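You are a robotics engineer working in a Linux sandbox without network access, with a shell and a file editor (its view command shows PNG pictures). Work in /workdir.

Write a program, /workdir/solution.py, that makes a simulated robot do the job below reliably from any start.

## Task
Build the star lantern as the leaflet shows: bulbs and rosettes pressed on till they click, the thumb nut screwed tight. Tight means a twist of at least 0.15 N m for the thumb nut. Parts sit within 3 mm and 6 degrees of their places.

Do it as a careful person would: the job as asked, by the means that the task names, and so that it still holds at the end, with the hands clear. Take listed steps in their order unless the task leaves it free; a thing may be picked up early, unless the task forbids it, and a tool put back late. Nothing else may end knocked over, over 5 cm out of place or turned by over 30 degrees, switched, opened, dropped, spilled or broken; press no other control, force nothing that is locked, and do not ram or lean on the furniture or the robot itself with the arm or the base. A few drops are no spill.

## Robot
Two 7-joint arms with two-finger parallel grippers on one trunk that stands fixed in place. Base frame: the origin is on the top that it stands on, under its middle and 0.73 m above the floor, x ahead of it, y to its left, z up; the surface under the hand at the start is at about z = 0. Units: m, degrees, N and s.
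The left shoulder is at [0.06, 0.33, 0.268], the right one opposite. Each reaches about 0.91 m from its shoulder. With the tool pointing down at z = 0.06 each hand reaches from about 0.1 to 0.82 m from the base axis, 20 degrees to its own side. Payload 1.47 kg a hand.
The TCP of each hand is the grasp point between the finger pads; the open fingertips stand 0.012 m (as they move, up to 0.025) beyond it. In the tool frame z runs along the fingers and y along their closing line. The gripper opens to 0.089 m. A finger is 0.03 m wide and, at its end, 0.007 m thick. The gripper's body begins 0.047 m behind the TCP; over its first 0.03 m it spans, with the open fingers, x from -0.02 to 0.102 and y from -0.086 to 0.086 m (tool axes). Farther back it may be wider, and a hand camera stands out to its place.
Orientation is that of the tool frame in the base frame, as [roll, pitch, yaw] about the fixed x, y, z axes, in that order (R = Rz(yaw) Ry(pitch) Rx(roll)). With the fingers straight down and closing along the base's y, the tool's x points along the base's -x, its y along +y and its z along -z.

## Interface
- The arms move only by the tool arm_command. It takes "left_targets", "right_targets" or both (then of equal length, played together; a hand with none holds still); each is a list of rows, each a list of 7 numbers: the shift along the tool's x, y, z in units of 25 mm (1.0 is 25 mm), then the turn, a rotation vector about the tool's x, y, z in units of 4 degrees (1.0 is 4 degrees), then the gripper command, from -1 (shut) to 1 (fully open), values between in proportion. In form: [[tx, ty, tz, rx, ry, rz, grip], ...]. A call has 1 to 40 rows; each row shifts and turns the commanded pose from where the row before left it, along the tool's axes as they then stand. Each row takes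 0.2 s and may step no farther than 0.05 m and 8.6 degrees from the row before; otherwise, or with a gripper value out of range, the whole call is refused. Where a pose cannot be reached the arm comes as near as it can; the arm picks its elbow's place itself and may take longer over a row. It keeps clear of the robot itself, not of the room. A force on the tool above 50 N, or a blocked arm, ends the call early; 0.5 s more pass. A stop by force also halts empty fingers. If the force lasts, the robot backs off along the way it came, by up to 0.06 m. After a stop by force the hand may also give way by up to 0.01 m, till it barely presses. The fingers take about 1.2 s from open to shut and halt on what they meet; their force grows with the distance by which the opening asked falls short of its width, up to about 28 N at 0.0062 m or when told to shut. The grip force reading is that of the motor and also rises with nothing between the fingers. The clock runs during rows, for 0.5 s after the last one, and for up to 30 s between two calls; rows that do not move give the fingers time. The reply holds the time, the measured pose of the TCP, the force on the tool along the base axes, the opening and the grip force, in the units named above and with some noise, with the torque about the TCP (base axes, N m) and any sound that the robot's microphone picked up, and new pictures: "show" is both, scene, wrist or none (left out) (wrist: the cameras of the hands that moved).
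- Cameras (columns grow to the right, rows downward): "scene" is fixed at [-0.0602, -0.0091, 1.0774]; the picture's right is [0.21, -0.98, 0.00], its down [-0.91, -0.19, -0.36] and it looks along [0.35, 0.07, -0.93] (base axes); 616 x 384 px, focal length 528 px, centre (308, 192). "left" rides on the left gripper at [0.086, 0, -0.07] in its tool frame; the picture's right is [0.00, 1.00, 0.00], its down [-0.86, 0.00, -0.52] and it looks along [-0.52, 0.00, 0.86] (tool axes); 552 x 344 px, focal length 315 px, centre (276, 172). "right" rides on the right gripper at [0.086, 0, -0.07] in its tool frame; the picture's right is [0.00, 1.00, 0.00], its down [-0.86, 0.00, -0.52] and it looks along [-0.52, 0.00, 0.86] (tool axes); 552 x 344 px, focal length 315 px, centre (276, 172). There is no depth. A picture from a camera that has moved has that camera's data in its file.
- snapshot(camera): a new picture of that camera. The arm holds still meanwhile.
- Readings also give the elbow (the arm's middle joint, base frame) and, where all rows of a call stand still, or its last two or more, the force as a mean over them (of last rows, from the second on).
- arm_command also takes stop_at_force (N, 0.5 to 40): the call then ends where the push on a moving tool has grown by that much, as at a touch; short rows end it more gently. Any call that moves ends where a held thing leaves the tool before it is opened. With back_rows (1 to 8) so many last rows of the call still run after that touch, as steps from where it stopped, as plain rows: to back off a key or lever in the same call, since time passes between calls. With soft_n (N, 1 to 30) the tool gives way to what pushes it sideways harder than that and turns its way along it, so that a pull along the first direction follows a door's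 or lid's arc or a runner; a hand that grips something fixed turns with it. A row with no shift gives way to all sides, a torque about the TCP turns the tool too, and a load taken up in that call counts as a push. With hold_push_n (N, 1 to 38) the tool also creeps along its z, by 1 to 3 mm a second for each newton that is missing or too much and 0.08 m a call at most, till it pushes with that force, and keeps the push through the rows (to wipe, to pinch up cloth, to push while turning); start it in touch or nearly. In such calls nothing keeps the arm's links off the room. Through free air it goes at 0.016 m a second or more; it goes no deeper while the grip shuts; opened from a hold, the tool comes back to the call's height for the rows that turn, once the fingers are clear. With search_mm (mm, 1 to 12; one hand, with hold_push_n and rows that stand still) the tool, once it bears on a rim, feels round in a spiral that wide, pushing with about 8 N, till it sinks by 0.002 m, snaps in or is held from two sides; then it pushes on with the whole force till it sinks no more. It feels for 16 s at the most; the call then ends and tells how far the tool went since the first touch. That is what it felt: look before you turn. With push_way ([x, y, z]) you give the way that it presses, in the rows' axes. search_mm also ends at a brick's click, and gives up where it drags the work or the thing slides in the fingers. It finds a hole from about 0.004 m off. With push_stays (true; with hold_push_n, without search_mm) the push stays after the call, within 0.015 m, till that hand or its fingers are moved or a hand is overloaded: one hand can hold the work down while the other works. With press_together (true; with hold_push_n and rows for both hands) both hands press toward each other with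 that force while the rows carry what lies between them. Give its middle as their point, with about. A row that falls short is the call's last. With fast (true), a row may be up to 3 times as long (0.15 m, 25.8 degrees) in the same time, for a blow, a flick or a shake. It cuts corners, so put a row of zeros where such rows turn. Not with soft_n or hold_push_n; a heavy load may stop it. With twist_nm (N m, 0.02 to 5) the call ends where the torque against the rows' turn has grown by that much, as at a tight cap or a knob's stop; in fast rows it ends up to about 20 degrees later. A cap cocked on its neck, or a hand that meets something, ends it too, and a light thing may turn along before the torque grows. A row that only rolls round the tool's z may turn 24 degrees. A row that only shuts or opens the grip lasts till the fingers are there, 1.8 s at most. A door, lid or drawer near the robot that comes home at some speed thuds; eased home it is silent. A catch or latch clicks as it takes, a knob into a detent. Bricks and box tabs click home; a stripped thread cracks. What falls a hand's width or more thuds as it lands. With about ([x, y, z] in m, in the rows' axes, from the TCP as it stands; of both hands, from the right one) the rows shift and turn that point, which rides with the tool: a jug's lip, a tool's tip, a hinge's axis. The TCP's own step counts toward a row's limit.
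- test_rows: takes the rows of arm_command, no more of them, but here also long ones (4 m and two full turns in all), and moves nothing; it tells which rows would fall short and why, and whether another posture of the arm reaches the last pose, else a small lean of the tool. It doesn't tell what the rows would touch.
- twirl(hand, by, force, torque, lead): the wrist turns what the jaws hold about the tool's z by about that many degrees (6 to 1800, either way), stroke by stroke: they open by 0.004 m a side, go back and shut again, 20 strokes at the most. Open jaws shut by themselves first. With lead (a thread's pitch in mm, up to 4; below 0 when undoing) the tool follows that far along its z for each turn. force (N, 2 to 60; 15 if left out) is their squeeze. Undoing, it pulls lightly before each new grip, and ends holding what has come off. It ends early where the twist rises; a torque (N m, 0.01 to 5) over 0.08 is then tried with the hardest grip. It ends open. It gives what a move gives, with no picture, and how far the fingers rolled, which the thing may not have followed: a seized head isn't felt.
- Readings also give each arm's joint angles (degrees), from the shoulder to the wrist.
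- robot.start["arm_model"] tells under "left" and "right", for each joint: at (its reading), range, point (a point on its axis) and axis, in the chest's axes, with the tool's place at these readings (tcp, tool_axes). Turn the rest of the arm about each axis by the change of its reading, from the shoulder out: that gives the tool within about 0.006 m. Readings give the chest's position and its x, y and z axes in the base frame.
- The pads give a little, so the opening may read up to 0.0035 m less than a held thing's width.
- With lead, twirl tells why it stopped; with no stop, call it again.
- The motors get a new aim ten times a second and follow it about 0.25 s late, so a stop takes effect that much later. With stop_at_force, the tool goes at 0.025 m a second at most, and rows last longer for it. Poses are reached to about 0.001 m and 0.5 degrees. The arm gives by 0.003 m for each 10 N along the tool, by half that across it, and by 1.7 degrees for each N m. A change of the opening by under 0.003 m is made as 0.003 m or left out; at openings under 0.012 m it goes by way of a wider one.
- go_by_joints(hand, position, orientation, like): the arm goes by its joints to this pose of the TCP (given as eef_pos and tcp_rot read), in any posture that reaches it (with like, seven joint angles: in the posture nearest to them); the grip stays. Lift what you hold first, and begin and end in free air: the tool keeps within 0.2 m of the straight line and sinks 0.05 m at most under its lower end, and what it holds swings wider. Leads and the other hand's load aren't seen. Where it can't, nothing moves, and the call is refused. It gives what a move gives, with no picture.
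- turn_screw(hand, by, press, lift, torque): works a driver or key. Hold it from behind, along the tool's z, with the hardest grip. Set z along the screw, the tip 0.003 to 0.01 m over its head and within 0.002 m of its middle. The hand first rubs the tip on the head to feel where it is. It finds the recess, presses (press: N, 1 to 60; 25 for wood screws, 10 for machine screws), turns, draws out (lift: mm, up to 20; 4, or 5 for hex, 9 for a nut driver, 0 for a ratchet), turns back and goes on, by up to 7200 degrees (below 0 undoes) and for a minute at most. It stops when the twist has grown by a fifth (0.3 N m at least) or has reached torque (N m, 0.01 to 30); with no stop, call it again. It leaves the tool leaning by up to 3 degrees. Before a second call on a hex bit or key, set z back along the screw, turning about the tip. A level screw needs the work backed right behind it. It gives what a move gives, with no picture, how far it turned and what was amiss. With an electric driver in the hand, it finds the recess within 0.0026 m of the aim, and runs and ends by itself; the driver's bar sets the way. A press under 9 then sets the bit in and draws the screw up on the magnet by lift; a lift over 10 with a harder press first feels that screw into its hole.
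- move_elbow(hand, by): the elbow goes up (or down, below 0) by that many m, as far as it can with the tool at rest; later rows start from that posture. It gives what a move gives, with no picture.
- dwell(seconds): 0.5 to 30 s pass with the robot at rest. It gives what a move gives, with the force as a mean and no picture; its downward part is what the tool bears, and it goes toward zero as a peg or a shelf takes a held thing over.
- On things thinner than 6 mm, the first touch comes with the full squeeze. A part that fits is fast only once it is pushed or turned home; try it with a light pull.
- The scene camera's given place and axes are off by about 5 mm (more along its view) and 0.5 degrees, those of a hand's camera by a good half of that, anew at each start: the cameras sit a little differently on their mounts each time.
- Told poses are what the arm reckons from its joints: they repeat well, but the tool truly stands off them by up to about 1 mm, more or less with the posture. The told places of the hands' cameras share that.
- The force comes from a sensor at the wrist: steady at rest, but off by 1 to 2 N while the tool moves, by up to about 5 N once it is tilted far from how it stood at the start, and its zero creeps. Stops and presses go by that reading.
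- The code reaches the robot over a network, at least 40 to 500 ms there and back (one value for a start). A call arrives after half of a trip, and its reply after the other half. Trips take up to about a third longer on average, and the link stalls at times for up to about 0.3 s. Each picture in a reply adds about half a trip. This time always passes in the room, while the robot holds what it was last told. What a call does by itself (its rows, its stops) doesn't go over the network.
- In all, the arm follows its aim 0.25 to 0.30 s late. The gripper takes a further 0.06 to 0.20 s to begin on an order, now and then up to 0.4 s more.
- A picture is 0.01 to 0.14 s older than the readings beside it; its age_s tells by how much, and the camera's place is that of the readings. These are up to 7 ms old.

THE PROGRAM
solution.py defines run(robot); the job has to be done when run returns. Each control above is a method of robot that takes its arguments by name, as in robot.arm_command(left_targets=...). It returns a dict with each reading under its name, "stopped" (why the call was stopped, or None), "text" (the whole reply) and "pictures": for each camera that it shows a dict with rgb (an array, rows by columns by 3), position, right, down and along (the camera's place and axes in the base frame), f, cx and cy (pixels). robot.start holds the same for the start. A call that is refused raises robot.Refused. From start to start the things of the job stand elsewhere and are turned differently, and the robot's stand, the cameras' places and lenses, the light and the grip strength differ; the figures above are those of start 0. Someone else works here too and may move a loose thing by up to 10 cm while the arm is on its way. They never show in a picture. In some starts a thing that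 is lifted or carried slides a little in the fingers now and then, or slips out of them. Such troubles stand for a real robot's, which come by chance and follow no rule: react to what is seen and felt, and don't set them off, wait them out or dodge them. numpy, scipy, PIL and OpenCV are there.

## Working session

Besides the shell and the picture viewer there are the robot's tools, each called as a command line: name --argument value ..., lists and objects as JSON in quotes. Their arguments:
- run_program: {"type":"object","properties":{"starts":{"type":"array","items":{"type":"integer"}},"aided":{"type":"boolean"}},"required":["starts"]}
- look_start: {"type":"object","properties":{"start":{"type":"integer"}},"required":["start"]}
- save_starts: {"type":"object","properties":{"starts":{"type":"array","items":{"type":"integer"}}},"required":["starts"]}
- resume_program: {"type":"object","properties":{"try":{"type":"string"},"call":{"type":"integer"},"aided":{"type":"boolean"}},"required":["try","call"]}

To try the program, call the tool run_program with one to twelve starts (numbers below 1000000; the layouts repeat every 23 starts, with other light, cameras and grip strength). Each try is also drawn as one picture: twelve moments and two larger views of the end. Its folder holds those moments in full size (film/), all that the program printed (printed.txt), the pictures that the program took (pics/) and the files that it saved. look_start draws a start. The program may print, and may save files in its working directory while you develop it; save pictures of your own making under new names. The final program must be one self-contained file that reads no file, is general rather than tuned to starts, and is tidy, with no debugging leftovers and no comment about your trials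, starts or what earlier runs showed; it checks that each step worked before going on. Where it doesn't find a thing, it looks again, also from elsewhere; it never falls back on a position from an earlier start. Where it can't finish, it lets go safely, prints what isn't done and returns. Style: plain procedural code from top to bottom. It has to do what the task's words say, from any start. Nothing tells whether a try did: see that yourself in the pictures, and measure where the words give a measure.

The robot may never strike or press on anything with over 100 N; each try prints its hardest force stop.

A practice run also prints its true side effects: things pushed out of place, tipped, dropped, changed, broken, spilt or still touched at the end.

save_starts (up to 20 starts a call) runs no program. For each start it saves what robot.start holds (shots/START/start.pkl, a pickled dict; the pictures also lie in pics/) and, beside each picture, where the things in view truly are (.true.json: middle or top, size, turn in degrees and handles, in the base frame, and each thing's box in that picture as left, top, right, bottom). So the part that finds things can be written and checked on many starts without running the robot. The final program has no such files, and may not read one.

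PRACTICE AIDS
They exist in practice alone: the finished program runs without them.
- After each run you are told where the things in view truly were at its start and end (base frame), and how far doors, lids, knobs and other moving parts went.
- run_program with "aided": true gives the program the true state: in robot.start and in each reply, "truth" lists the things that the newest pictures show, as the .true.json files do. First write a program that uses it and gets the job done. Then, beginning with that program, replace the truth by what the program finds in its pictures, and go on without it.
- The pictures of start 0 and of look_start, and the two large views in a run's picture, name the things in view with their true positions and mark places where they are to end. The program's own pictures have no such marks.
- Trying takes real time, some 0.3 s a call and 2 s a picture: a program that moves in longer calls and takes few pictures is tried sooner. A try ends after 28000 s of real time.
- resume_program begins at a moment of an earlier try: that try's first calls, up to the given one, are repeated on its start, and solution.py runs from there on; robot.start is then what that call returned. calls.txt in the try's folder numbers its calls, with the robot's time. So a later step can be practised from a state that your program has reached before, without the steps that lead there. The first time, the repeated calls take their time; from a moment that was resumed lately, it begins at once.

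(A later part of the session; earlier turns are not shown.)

run_program --starts '[117,118,119,120,121,122,123,124,125,126,127,128]'

```text
start 117: the program ran to its end; ended at 1207 s after 770 calls; force stops 0; side effects: none; picture: runs/048_start117/film.png
truly, at the start (base frame, m): lantern frame middle [0.386, -0.013, 0.029], turned -88.0 degrees; star point middle [0.584, -0.306, 0.019], turned 13.0 degrees; star point middle [0.327, -0.412, 0.019], turned 41.0 degrees; star point middle [0.148, -0.208, 0.019], turned -105.0 degrees; star point middle [0.404, -0.223, 0.019], turned -1.0 degrees; star point middle [0.19, -0.08, 0.019], turned -171.0 degrees; centre disc middle [0.284, -0.273, 0.006], turned -130.0 degrees; plug-in bulb middle [0.224, 0.202, 0.007], turned -86.0 degrees; rosette middle [0.33, 0.287, 0.009], turned -147.0 degrees; plug-in bulb middle [0.123, 0.261, 0.007], turned 178.0 degrees; rosette middle [0.181, 0.047, 0.009], turned -45.0 degrees; plug-in bulb middle [0.34, 0.341, 0.007], turned -43.0 degrees; rosette middle [0.158, 0.153, 0.009], turned 158.0 degrees; plug-in bulb middle [0.165, -0.022, 0.007], turned 31.0 degrees; rosette middle [0.43, 0.267, 0.009], turned 150.0 degrees; plug-in bulb middle [0.276, 0.262, 0.007], turned -130.0 degrees
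truly, at the end (base frame, m): lantern frame middle [0.379, -0.015, 0.029], turned -69.0 degrees; star point middle [0.368, 0.042, 0.025], turned 92.0 degrees; star point middle [0.408, -0.065, 0.025], turned -52.0 degrees; star point middle [0.337, -0.069, 0.025], turned -124.0 degrees; star point middle [0.427, 0.003, 0.025], turned 20.0 degrees; star point middle [0.313, -0.002, 0.025], turned 165.0 degrees; centre disc middle [0.37, -0.019, 0.039], turned -145.0 degrees; rosette middle [0.375, -0.106, 0.015], turned -160.0 degrees; rosette middle [0.419, 0.055, 0.015], turned 25.0 degrees; rosette middle [0.456, -0.042, 0.015], turned 113.0 degrees; rosette middle [0.288, -0.049, 0.015], turned -101.0 degrees; rosette middle [0.316, 0.05, 0.015], turned -171.0 degrees; thumb nut middle [0.371, -0.019, 0.057], turned -170.0 degrees; lower pole middle [0.331, 0.52, 0.042], turned -88.0 degrees; collar middle [0.241, 0.518, 0.007], turned -88.0 degrees; slotted hub middle [0.254, 0.423, 0.011], turned -88.0 degrees
The thumb nut is tight: 0.28 N m after 6.03 turns.
The lantern is built; 10 clicks were heard.

start 118: the program ran to its end; ended at 1250 s after 824 calls; force stops 0; side effects: none; picture: runs/048_start118/film.png
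truly, at the start (base frame, m): lantern frame middle [0.292, -0.014, 0.029], turned -178.0 degrees; star point middle [0.366, -0.419, 0.019], turned -5.0 degrees; star point middle [0.287, -0.275, 0.019], turned 2.0 degrees; star point middle [0.216, -0.42, 0.019], turned -2.0 degrees; star point middle [0.411, -0.185, 0.019], turned 7.0 degrees; star point middle [0.48, -0.285, 0.019], turned 58.0 degrees; centre disc middle [0.029, -0.222, 0.006], turned -132.0 degrees; plug-in bulb middle [0.117, 0.157, 0.007], turned -70.0 degrees; rosette middle [0.054, 0.181, 0.009], turned 150.0 degrees; plug-in bulb middle [0.435, 0.125, 0.007], turned 139.0 degrees; rosette middle [0.395, 0.177, 0.009], turned -33.0 degrees; plug-in bulb middle [0.465, 0.338, 0.007], turned -17.0 degrees; rosette middle [0.396, 0.371, 0.009], turned 26.0 degrees; plug-in bulb middle [0.162, 0.285, 0.007], turned -64.0 degrees; rosette middle [0.326, 0.244, 0.009], turned -17.0 degrees; plug-in bulb middle [0.236, 0.139, 0.007], turned -73.0 degrees
truly, at the end (base frame, m): lantern frame middle [0.283, -0.012, 0.029], turned 147.0 degrees; star point middle [0.231, 0.011, 0.025], turned 165.0 degrees; star point middle [0.344, 0.016, 0.025], turned 20.0 degrees; star point middle [0.256, -0.054, 0.025], turned -123.0 degrees; star point middle [0.285, 0.055, 0.025], turned 93.0 degrees; star point middle [0.326, -0.052, 0.025], turned -51.0 degrees; centre disc middle [0.288, -0.005, 0.039], turned -102.0 degrees; rosette middle [0.292, -0.093, 0.015], turned 78.0 degrees; rosette middle [0.233, 0.064, 0.015], turned -40.0 degrees; rosette middle [0.206, -0.036, 0.015], turned 17.0 degrees; rosette middle [0.373, -0.028, 0.015], turned 15.0 degrees; rosette middle [0.336, 0.069, 0.015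], turned 44.0 degrees; thumb nut middle [0.288, -0.005, 0.057], turned 89.0 degrees; lower pole middle [0.292, 0.545, 0.042], turned -88.0 degrees; upper pole middle [0.382, 0.549, 0.063], turned -88.0 degrees; collar middle [0.202, 0.542, 0.007], turned -88.0 degrees
A star point has slipped out of the right hand.
The thumb nut is tight: 0.24 N m after 6.09 turns.
The lantern is built; 10 clicks were heard.

start 119: the program ran to its end; ended at 1266 s after 857 calls; force stops 0; side effects: none; picture: runs/048_start119/film.png
truly, at the start (base frame, m): lantern frame middle [0.348, -0.034, 0.029], turned -91.0 degrees; star point middle [0.13, -0.012, 0.019], turned 178.0 degrees; star point middle [0.491, -0.369, 0.019], turned -99.0 degrees; star point middle [0.218, -0.407, 0.019], turned 93.0 degrees; star point middle [0.36, -0.2, 0.019], turned 10.0 degrees; star point middle [0.354, -0.297, 0.019], turned 25.0 degrees; centre disc middle [0.316, -0.449, 0.006], turned 56.0 degrees; plug-in bulb middle [0.363, 0.347, 0.007], turned 176.0 degrees; plug-in bulb middle [0.228, 0.117, 0.007], turned 167.0 degrees; rosette middle [0.39, 0.285, 0.009], turned -106.0 degrees; plug-in bulb middle [0.234, -0.172, 0.007], turned 20.0 degrees; rosette middle [0.309, 0.361, 0.009], turned -85.0 degrees; plug-in bulb middle [0.043, 0.14, 0.007], turned -68.0 degrees; rosette middle [0.433, 0.134, 0.009], turned 108.0 degrees; plug-in bulb middle [0.329, 0.18, 0.007], turned 81.0 degrees; rosette middle [0.489, 0.298, 0.009], turned -141.0 degrees
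truly, at the end (base frame, m): lantern frame middle [0.342, -0.033, 0.029], turned -71.0 degrees; star point middle [0.276, -0.018, 0.025], turned 162.0 degrees; star point middle [0.299, -0.085, 0.025], turned -126.0 degrees; star point middle [0.334, 0.024, 0.025], turned 91.0 degrees; star point middle [0.391, -0.016, 0.025], turned 19.0 degrees; star point middle [0.37, -0.084, 0.025], turned -54.0 degrees; centre disc middle [0.333, -0.036, 0.039], turned 154.0 degrees; rosette middle [0.335, -0.124, 0.015], turned -29.0 degrees; rosette middle [0.281, 0.035, 0.015], turned -107.0 degrees; rosette middle [0.251, -0.064, 0.015], turned -142.0 degrees; rosette middle [0.385, 0.036, 0.015], turned 87.0 degrees; rosette middle [0.418, -0.062, 0.015], turned -144.0 degrees; thumb nut middle [0.334, -0.036, 0.057], turned -41.0 degrees; lower pole middle [0.322, 0.526, 0.042], turned -91.0 degrees; collar middle [0.232, 0.527, 0.007], turned -91.0 degrees; upper pole middle [0.412, 0.525, 0.063], turned -91.0 degrees
The thumb nut is tight: 0.25 N m after 6.05 turns.
The lantern is built; 10 clicks were heard.

start 120: the program ran to its end; ended at 1095 s after 746 calls; force stops 0; side effects: none; picture: runs/048_start120/film.png
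truly, at the start (base frame, m): lantern frame middle [0.374, -0.015, 0.029], turned -87.0 degrees; star point middle [0.145, 0.095, 0.019], turned 3.0 degrees; star point middle [0.289, -0.263, 0.019], turned -150.0 degrees; star point middle [0.3, -0.364, 0.019], turned -19.0 degrees; star point middle [0.398, -0.244, 0.019], turned 98.0 degrees; star point middle [0.441, -0.4, 0.019], turned -51.0 degrees; centre disc middle [0.158, -0.274, 0.006], turned 24.0 degrees; plug-in bulb middle [0.363, 0.288, 0.007], turned -57.0 degrees; rosette middle [0.118, 0.215, 0.009], turned 121.0 degrees; plug-in bulb middle [0.44, 0.247, 0.007], turned 39.0 degrees; rosette middle [0.43, 0.348, 0.009], turned -118.0 degrees; plug-in bulb middle [0.204, -0.004, 0.007], turned 82.0 degrees; rosette middle [0.284, 0.264, 0.009], turned 13.0 degrees; plug-in bulb middle [0.191, 0.205, 0.007], turned -87.0 degrees; rosette middle [0.197, 0.306, 0.009], turned 99.0 degrees; plug-in bulb middle [0.355, 0.235, 0.007], turned -81.0 degrees
truly, at the end (base frame, m): lantern frame middle [0.371, -0.016, 0.029], turned -67.0 degrees; star point middle [0.401, -0.064, 0.025], turned -49.0 degrees; star point middle [0.331, -0.071, 0.025], turned -121.0 degrees; star point middle [0.304, -0.006, 0.025], turned 167.0 degrees; star point middle [0.357, 0.041, 0.025], turned 95.0 degrees; star point middle [0.418, 0.004, 0.025], turned 23.0 degrees; centre disc middle [0.363, -0.019, 0.039], turned -12.0 degrees; rosette middle [0.408, 0.056, 0.015], turned -135.0 degrees; rosette middle [0.282, -0.054, 0.015], turned -140.0 degrees; rosette middle [0.305, 0.047, 0.015], turned -20.0 degrees; rosette middle [0.37, -0.107, 0.015], turned 29.0 degrees; rosette middle [0.448, -0.039, 0.015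], turned 80.0 degrees; thumb nut middle [0.362, -0.019, 0.057], turned -33.0 degrees; lower pole middle [0.306, 0.528, 0.042], turned -87.0 degrees; collar middle [0.216, 0.523, 0.007], turned -87.0 degrees; upper pole middle [0.395, 0.533, 0.063], turned -87.0 degrees
The thumb nut is tight: 0.26 N m after 6.11 turns.
The lantern is built; 10 clicks were heard.

start 121: the program ran to its end; ended at 1208 s after 817 calls; force stops 0; side effects: none; picture: runs/048_start121/film.png
truly, at the start (base frame, m): lantern frame middle [0.356, 0.003, 0.029], turned -91.0 degrees; star point middle [0.257, -0.187, 0.019], turned -178.0 degrees; star point middle [0.371, -0.451, 0.019], turned -12.0 degrees; star point middle [0.419, -0.218, 0.019], turned -124.0 degrees; star point middle [0.594, -0.292, 0.019], turned -75.0 degrees; centre disc middle [0.306, -0.286, 0.006], turned -91.0 degrees; plug-in bulb middle [0.211, 0.098, 0.007], turned -95.0 degrees; rosette middle [0.426, 0.155, 0.009], turned -109.0 degrees; plug-in bulb middle [0.183, 0.285, 0.007], turned 112.0 degrees; rosette middle [0.196, 0.147, 0.009], turned 6.0 degrees; plug-in bulb middle [0.538, 0.293, 0.007], turned -11.0 degrees; rosette middle [0.408, 0.31, 0.009], turned 55.0 degrees; plug-in bulb middle [0.286, 0.18, 0.007], turned 92.0 degrees; rosette middle [0.57, 0.342, 0.009], turned -169.0 degrees; plug-in bulb middle [0.155, 0.082, 0.007], turned -7.0 degrees; rosette middle [0.3, 0.386, 0.009], turned -92.0 degrees
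truly, at the end (base frame, m): lantern frame middle [0.307, -0.03, 0.029], turned -74.0 degrees; star point middle [0.262, -0.08, 0.025], turned -128.0 degrees; star point middle [0.356, -0.015, 0.025], turned 16.0 degrees; star point middle [0.332, -0.082, 0.025], turned -56.0 degrees; star point middle [0.3, 0.028, 0.025], turned 88.0 degrees; star point middle [0.242, -0.013, 0.025], turned 160.0 degrees; centre disc middle [0.299, -0.033, 0.039], turned -63.0 degrees; rosette middle [0.214, -0.057, 0.015], turned -168.0 degrees; rosette middle [0.381, -0.062, 0.015], turned 2.0 degrees; rosette middle [0.249, 0.04, 0.015], turned 90.0 degrees; rosette middle [0.296, -0.12, 0.015], turned 144.0 degrees; rosette middle [0.352, 0.037, 0.015], turned 170.0 degrees; thumb nut middle [0.298, -0.032, 0.057], turned -124.0 degrees; lower pole middle [0.332, 0.543, 0.042], turned -91.0 degrees; slotted hub middle [0.25, 0.45, 0.011], turned -91.0 degrees; upper pole middle [0.422, 0.542, 0.063], turned -91.0 degrees
The thumb nut is tight: 0.26 N m after 6.06 turns.
The lantern is built; 10 clicks were heard.

start 122: the program ran to its end; ended at 1320 s after 844 calls; force stops 0; side effects: none; picture: runs/048_start122/film.png
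truly, at the start (base frame, m): lantern frame middle [0.31, -0.084, 0.029], turned 168.0 degrees; star point middle [0.478, -0.37, 0.019], turned -4.0 degrees; star point middle [0.449, -0.283, 0.019], turned -164.0 degrees; star point middle [0.2, -0.435, 0.019], turned -35.0 degrees; star point middle [0.218, -0.304, 0.019], turned 104.0 degrees; star point middle [0.045, -0.131, 0.019], turned 134.0 degrees; centre disc middle [0.328, -0.387, 0.006], turned 163.0 degrees; plug-in bulb middle [0.218, 0.256, 0.007], turned 24.0 degrees; rosette middle [0.147, 0.104, 0.009], turned -109.0 degrees; plug-in bulb middle [0.475, 0.325, 0.007], turned 16.0 degrees; rosette middle [0.224, 0.322, 0.009], turned -149.0 degrees; plug-in bulb middle [0.292, 0.129, 0.007], turned 133.0 degrees; rosette middle [0.393, 0.245, 0.009], turned -179.0 degrees; plug-in bulb middle [0.521, 0.286, 0.007], turned -15.0 degrees; rosette middle [0.109, 0.209, 0.009], turned -37.0 degrees; plug-in bulb middle [0.348, 0.358, 0.007], turned -153.0 degrees
truly, at the end (base frame, m): lantern frame middle [0.301, -0.093, 0.029], turned 145.0 degrees; star point middle [0.305, -0.025, 0.025], turned 91.0 degrees; star point middle [0.342, -0.134, 0.025], turned -53.0 degrees; star point middle [0.363, -0.066, 0.025], turned 19.0 degrees; star point middle [0.249, -0.068, 0.025], turned 163.0 degrees; star point middle [0.271, -0.135, 0.025], turned -126.0 degrees; centre disc middle [0.306, -0.086, 0.039], turned -98.0 degrees; rosette middle [0.307, -0.174, 0.015], turned 163.0 degrees; rosette middle [0.39, -0.112, 0.015], turned 149.0 degrees; rosette middle [0.253, -0.015, 0.015], turned -173.0 degrees; rosette middle [0.223, -0.114, 0.015], turned 162.0 degrees; rosette middle [0.356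, -0.014, 0.015], turned -159.0 degrees; thumb nut middle [0.306, -0.086, 0.057], turned -25.0 degrees; upper pole middle [0.353, 0.532, 0.063], turned -87.0 degrees; hub cover middle [0.288, 0.433, 0.004], turned -87.0 degrees
The thumb nut is tight: 0.25 N m after 6.08 turns.
The lantern is built; 10 clicks were heard.

start 123: the simulator could not run this start; take another

start 124: the program ran to its end; ended at 1214 s after 840 calls; force stops 0; side effects: none; picture: runs/048_start124/film.png
truly, at the start (base frame, m): lantern frame middle [0.368, 0.04, 0.029], turned -89.0 degrees; star point middle [0.28, -0.177, 0.019], turned -72.0 degrees; star point middle [0.166, -0.226, 0.019], turned -135.0 degrees; star point middle [0.32, -0.294, 0.019], turned 15.0 degrees; star point middle [0.389, -0.17, 0.019], turned -29.0 degrees; star point middle [0.528, -0.232, 0.019], turned 66.0 degrees; centre disc middle [0.204, -0.388, 0.006], turned -21.0 degrees; plug-in bulb middle [0.172, 0.354, 0.007], turned 103.0 degrees; rosette middle [0.109, 0.165, 0.009], turned 76.0 degrees; plug-in bulb middle [0.434, 0.359, 0.007], turned -3.0 degrees; rosette middle [0.047, 0.113, 0.009], turned 66.0 degrees; plug-in bulb middle [0.142, 0.085, 0.007], turned -146.0 degrees; rosette middle [0.36, 0.256, 0.009], turned -15.0 degrees; plug-in bulb middle [0.156, 0.013, 0.007], turned -1.0 degrees; rosette middle [0.315, 0.343, 0.009], turned 45.0 degrees; plug-in bulb middle [0.033, 0.197, 0.007], turned -89.0 degrees
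truly, at the end (base frame, m): lantern frame middle [0.358, 0.048, 0.029], turned -71.0 degrees; star point middle [0.386, -0.004, 0.025], turned -53.0 degrees; star point middle [0.314, -0.005, 0.025], turned -125.0 degrees; star point middle [0.406, 0.064, 0.025], turned 18.0 degrees; star point middle [0.349, 0.105, 0.025], turned 90.0 degrees; star point middle [0.292, 0.063, 0.025], turned 163.0 degrees; centre disc middle [0.35, 0.045, 0.039], turned 11.0 degrees; rosette middle [0.434, 0.019, 0.015], turned 88.0 degrees; rosette middle [0.297, 0.115, 0.015], turned 12.0 degrees; rosette middle [0.351, -0.043, 0.015], turned -15.0 degrees; rosette middle [0.4, 0.117, 0.015], turned 54.0 degrees; rosette middle [0.266, 0.016, 0.015], turned 145.0 degrees; thumb nut middle [0.349, 0.045, 0.057], turned -84.0 degrees; lower pole middle [0.323, 0.579, 0.042], turned -89.0 degrees; collar middle [0.233, 0.577, 0.007], turned -89.0 degrees; slotted hub middle [0.245, 0.482, 0.011], turned -89.0 degrees
The thumb nut is tight: 0.26 N m after 6.07 turns.
The lantern is built; 10 clicks were heard.

start 125: the program ran to its end; ended at 1320 s after 780 calls; force stops 0; side effects: none; picture: runs/048_start125/film.png
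truly, at the start (base frame, m): lantern frame middle [0.367, 0.02, 0.029], turned -91.0 degrees; star point middle [0.273, -0.336, 0.019], turned -43.0 degrees; star point middle [0.129, -0.082, 0.019], turned -110.0 degrees; star point middle [0.365, -0.401, 0.019], turned 86.0 degrees; star point middle [0.322, -0.177, 0.019], turned 106.0 degrees; centre disc middle [0.068, -0.236, 0.006], turned -161.0 degrees; plug-in bulb middle [0.113, 0.055, 0.007], turned 136.0 degrees; rosette middle [0.18, 0.172, 0.009], turned -86.0 degrees; plug-in bulb middle [0.439, 0.165, 0.007], turned -97.0 degrees; rosette middle [0.087, 0.171, 0.009], turned -162.0 degrees; plug-in bulb middle [0.485, 0.18, 0.007], turned 103.0 degrees; rosette middle [0.34, 0.404, 0.009], turned 133.0 degrees; plug-in bulb middle [0.211, 0.047, 0.007], turned -175.0 degrees; rosette middle [0.495, 0.318, 0.009], turned -130.0 degrees; thumb nut middle [0.173, -0.209, 0.012], turned -99.0 degrees; lantern leaflet middle [0.626, 0.054, 0.133], turned -92.0 degrees
truly, at the end (base frame, m): lantern frame middle [0.362, 0.023, 0.029], turned -73.0 degrees; star point middle [0.412, 0.038, 0.025], turned 17.0 degrees; star point middle [0.317, -0.026, 0.025], turned -127.0 degrees; star point middle [0.297, 0.041, 0.025], turned 161.0 degrees; star point middle [0.355, 0.081, 0.025], turned 89.0 degrees; star point middle [0.388, -0.029, 0.025], turned -55.0 degrees; centre disc middle [0.354, 0.021, 0.039], turned -125.0 degrees; rosette middle [0.27, -0.004, 0.015], turned -69.0 degrees; rosette middle [0.352, -0.067, 0.015], turned 137.0 degrees; rosette middle [0.437, -0.008, 0.015], turned -98.0 degrees; rosette middle [0.407, 0.091, 0.015], turned 110.0 degrees; rosette middle [0.304,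 0.093, 0.015], turned 130.0 degrees; thumb nut middle [0.354, 0.021, 0.057], turned -59.0 degrees; lower pole middle [0.36, 0.576, 0.042], turned -92.0 degrees; collar middle [0.27, 0.58, 0.007], turned -92.0 degrees; slotted hub middle [0.277, 0.484, 0.011], turned -92.0 degrees
The thumb nut is tight: 0.24 N m after 6.12 turns.
The lantern is built; 10 clicks were heard.

start 126: the program ran to its end; ended at 1087 s after 756 calls; force stops 0; side effects: none; picture: runs/048_start126/film.png
truly, at the start (base frame, m): lantern frame middle [0.399, 0.018, 0.029], turned -90.0 degrees; star point middle [0.188, 0.1, 0.019], turned 91.0 degrees; star point middle [0.246, -0.285, 0.019], turned 92.0 degrees; star point middle [0.401, -0.208, 0.019], turned -180.0 degrees; star point middle [0.561, -0.295, 0.019], turned -52.0 degrees; star point middle [0.138, -0.062, 0.019], turned -79.0 degrees; centre disc middle [0.406, -0.332, 0.006], turned -49.0 degrees; plug-in bulb middle [0.382, 0.283, 0.007], turned -118.0 degrees; plug-in bulb middle [0.347, 0.172, 0.007], turned -38.0 degrees; rosette middle [0.584, 0.304, 0.009], turned 138.0 degrees; plug-in bulb middle [0.381, 0.233, 0.007], turned -124.0 degrees; rosette middle [0.49, 0.288, 0.009], turned 48.0 degrees; plug-in bulb middle [0.46, 0.387, 0.007], turned 91.0 degrees; rosette middle [0.333, 0.374, 0.009], turned 0.0 degrees; plug-in bulb middle [0.265, 0.176, 0.007], turned -130.0 degrees; rosette middle [0.291, 0.259, 0.009], turned -16.0 degrees
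truly, at the end (base frame, m): lantern frame middle [0.394, 0.017, 0.029], turned -75.0 degrees; star point middle [0.443, 0.03, 0.025], turned 15.0 degrees; star point middle [0.388, 0.074, 0.025], turned 87.0 degrees; star point middle [0.348, -0.033, 0.025], turned -129.0 degrees; star point middle [0.328, 0.036, 0.025], turned 159.0 degrees; star point middle [0.418, -0.036, 0.025], turned -57.0 degrees; centre disc middle [0.386, 0.014, 0.039], turned 29.0 degrees; rosette middle [0.337, 0.088, 0.015], turned 135.0 degrees; rosette middle [0.3, -0.009, 0.015], turned 48.0 degrees; rosette middle [0.44, 0.083, 0.015], turned -6.0 degrees; rosette middle [0.381, -0.074, 0.015], turned -126.0 degrees; rosette middle [0.467, -0.017, 0.015], turned -52.0 degrees; thumb nut middle [0.385, 0.014, 0.057], turned 7.0 degrees; lower pole middle [0.353, 0.556, 0.042], turned -90.0 degrees; collar middle [0.263, 0.556, 0.007], turned -90.0 degrees; slotted hub middle [0.272, 0.461, 0.011], turned -90.0 degrees
The thumb nut is tight: 0.26 N m after 6.11 turns.
The lantern is built; 10 clicks were heard.

start 127: the program ran to its end; ended at 1342 s after 864 calls; force stops 0; side effects: none; picture: runs/048_start127/film.png
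truly, at the start (base frame, m): lantern frame middle [0.36, 0.073, 0.029], turned -94.0 degrees; star point middle [0.15, -0.168, 0.019], turned -86.0 degrees; star point middle [0.124, 0.093, 0.019], turned -3.0 degrees; star point middle [0.287, -0.276, 0.019], turned -154.0 degrees; star point middle [0.333, -0.137, 0.019], turned 1.0 degrees; star point middle [0.421, -0.278, 0.019], turned 67.0 degrees; centre disc middle [0.161, -0.36, 0.006], turned 145.0 degrees; plug-in bulb middle [0.568, 0.4, 0.007], turned 9.0 degrees; rosette middle [0.381, 0.405, 0.009], turned 95.0 degrees; plug-in bulb middle [0.312, 0.399, 0.007], turned 42.0 degrees; rosette middle [0.411, 0.296, 0.009], turned -135.0 degrees; plug-in bulb middle [0.19, 0.162, 0.007], turned -6.0 degrees; rosette middle [0.237, 0.302, 0.009], turned -155.0 degrees; plug-in bulb middle [0.107, 0.183, 0.007], turned -17.0 degrees; rosette middle [0.391, 0.229, 0.009], turned -178.0 degrees; plug-in bulb middle [0.291, 0.257, 0.007], turned -111.0 degrees
truly, at the end (base frame, m): lantern frame middle [0.354, 0.078, 0.029], turned -76.0 degrees; star point middle [0.29, 0.098, 0.025], turned 158.0 degrees; star point middle [0.377, 0.025, 0.025], turned -59.0 degrees; star point middle [0.306, 0.03, 0.025], turned -131.0 degrees; star point middle [0.404, 0.089, 0.025], turned 14.0 degrees; star point middle [0.35, 0.135, 0.025], turned 86.0 degrees; centre disc middle [0.345, 0.075, 0.039], turned -160.0 degrees; rosette middle [0.339, -0.012, 0.015], turned 61.0 degrees; rosette middle [0.402, 0.143, 0.015], turned -116.0 degrees; rosette middle [0.299, 0.15, 0.015], turned 42.0 degrees; rosette middle [0.26, 0.055, 0.015], turned 166.0 degrees; rosette middle [0.427, 0.042, 0.015], turned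 45.0 degrees; thumb nut middle [0.345, 0.075, 0.057], turned -8.0 degrees; lower pole middle [0.365, 0.6, 0.042], turned -95.0 degrees; slotted hub middle [0.277, 0.512, 0.011], turned -95.0 degrees; collar middle [0.275, 0.607, 0.007], turned -95.0 degrees
A thumb nut has slipped out of the right hand.
The thumb nut is tight: 0.28 N m after 6.09 turns.
The lantern is built; 10 clicks were heard.

start 128: the program ran to its end; ended at 1185 s after 733 calls; force stops 0; side effects: none; picture: runs/048_start128/film.png
truly, at the start (base frame, m): lantern frame middle [0.355, -0.006, 0.029], turned -85.0 degrees; star point middle [0.637, -0.257, 0.019], turned -118.0 degrees; star point middle [0.32, -0.465, 0.019], turned 166.0 degrees; star point middle [0.464, -0.356, 0.019], turned 128.0 degrees; star point middle [0.434, -0.195, 0.019], turned -22.0 degrees; star point middle [0.331, -0.371, 0.019], turned -7.0 degrees; centre disc middle [0.166, -0.376, 0.006], turned -153.0 degrees; plug-in bulb middle [0.261, 0.192, 0.007], turned -36.0 degrees; rosette middle [0.146, -0.019, 0.009], turned 1.0 degrees; plug-in bulb middle [0.236, -0.176, 0.007], turned -61.0 degrees; rosette middle [0.351, 0.229, 0.009], turned -144.0 degrees; plug-in bulb middle [0.274, 0.33, 0.007], turned -5.0 degrees; rosette middle [0.213, 0.302, 0.009], turned -175.0 degrees; plug-in bulb middle [0.297, 0.143, 0.007], turned -106.0 degrees; rosette middle [0.183, 0.044, 0.009], turned 13.0 degrees; plug-in bulb middle [0.428, 0.267, 0.007], turned 175.0 degrees
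truly, at the end (base frame, m): lantern frame middle [0.353, -0.005, 0.029], turned -65.0 degrees; star point middle [0.386, -0.053, 0.025], turned -47.0 degrees; star point middle [0.316, -0.061, 0.025], turned -119.0 degrees; star point middle [0.286, 0.002, 0.025], turned 169.0 degrees; star point middle [0.4, 0.016, 0.025], turned 24.0 degrees; star point middle [0.338, 0.05, 0.025], turned 97.0 degrees; centre disc middle [0.345, -0.009, 0.039], turned -113.0 degrees; rosette middle [0.432, -0.026, 0.015], turned 65.0 degrees; rosette middle [0.356, -0.096, 0.015], turned -107.0 degrees; rosette middle [0.285, 0.055, 0.015], turned 138.0 degrees; rosette middle [0.388, 0.068, 0.015], turned 74.0 degrees; rosette middle [0.265, -0.046, 0.015], turned -138.0 degrees; thumb nut middle [0.345, -0.009, 0.057], turned 151.0 degrees; slotted hub middle [0.216, 0.412, 0.011], turned -84.0 degrees; hub cover middle [0.315, 0.422, 0.004], turned -84.0 degrees
The thumb nut is tight: 0.24 N m after 6.06 turns.
The lantern is built; 10 clicks were heard.
```

```bash
cd /workdir && md5sum solution.py old48/solution.py; wc -l solution.py; ls runs | tail -15; ls runs/048_start127; grep -n -i -E "open\(|truth|pickle|imwrite|\.save\(|debug" solution.py | head
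```

```text
fbd23dc874687067bc570c272febbb3f  solution.py
fbd23dc874687067bc570c272febbb3f  old48/solution.py
1738 solution.py
047_start1
047_start18
047_start2
047_start20
048_start117
048_start118
048_start119
048_start120
048_start121
048_start122
048_start124
048_start125
048_start126
048_start127
048_start128
calls.txt
film
film.png
pics
printed.txt
solution.py
```

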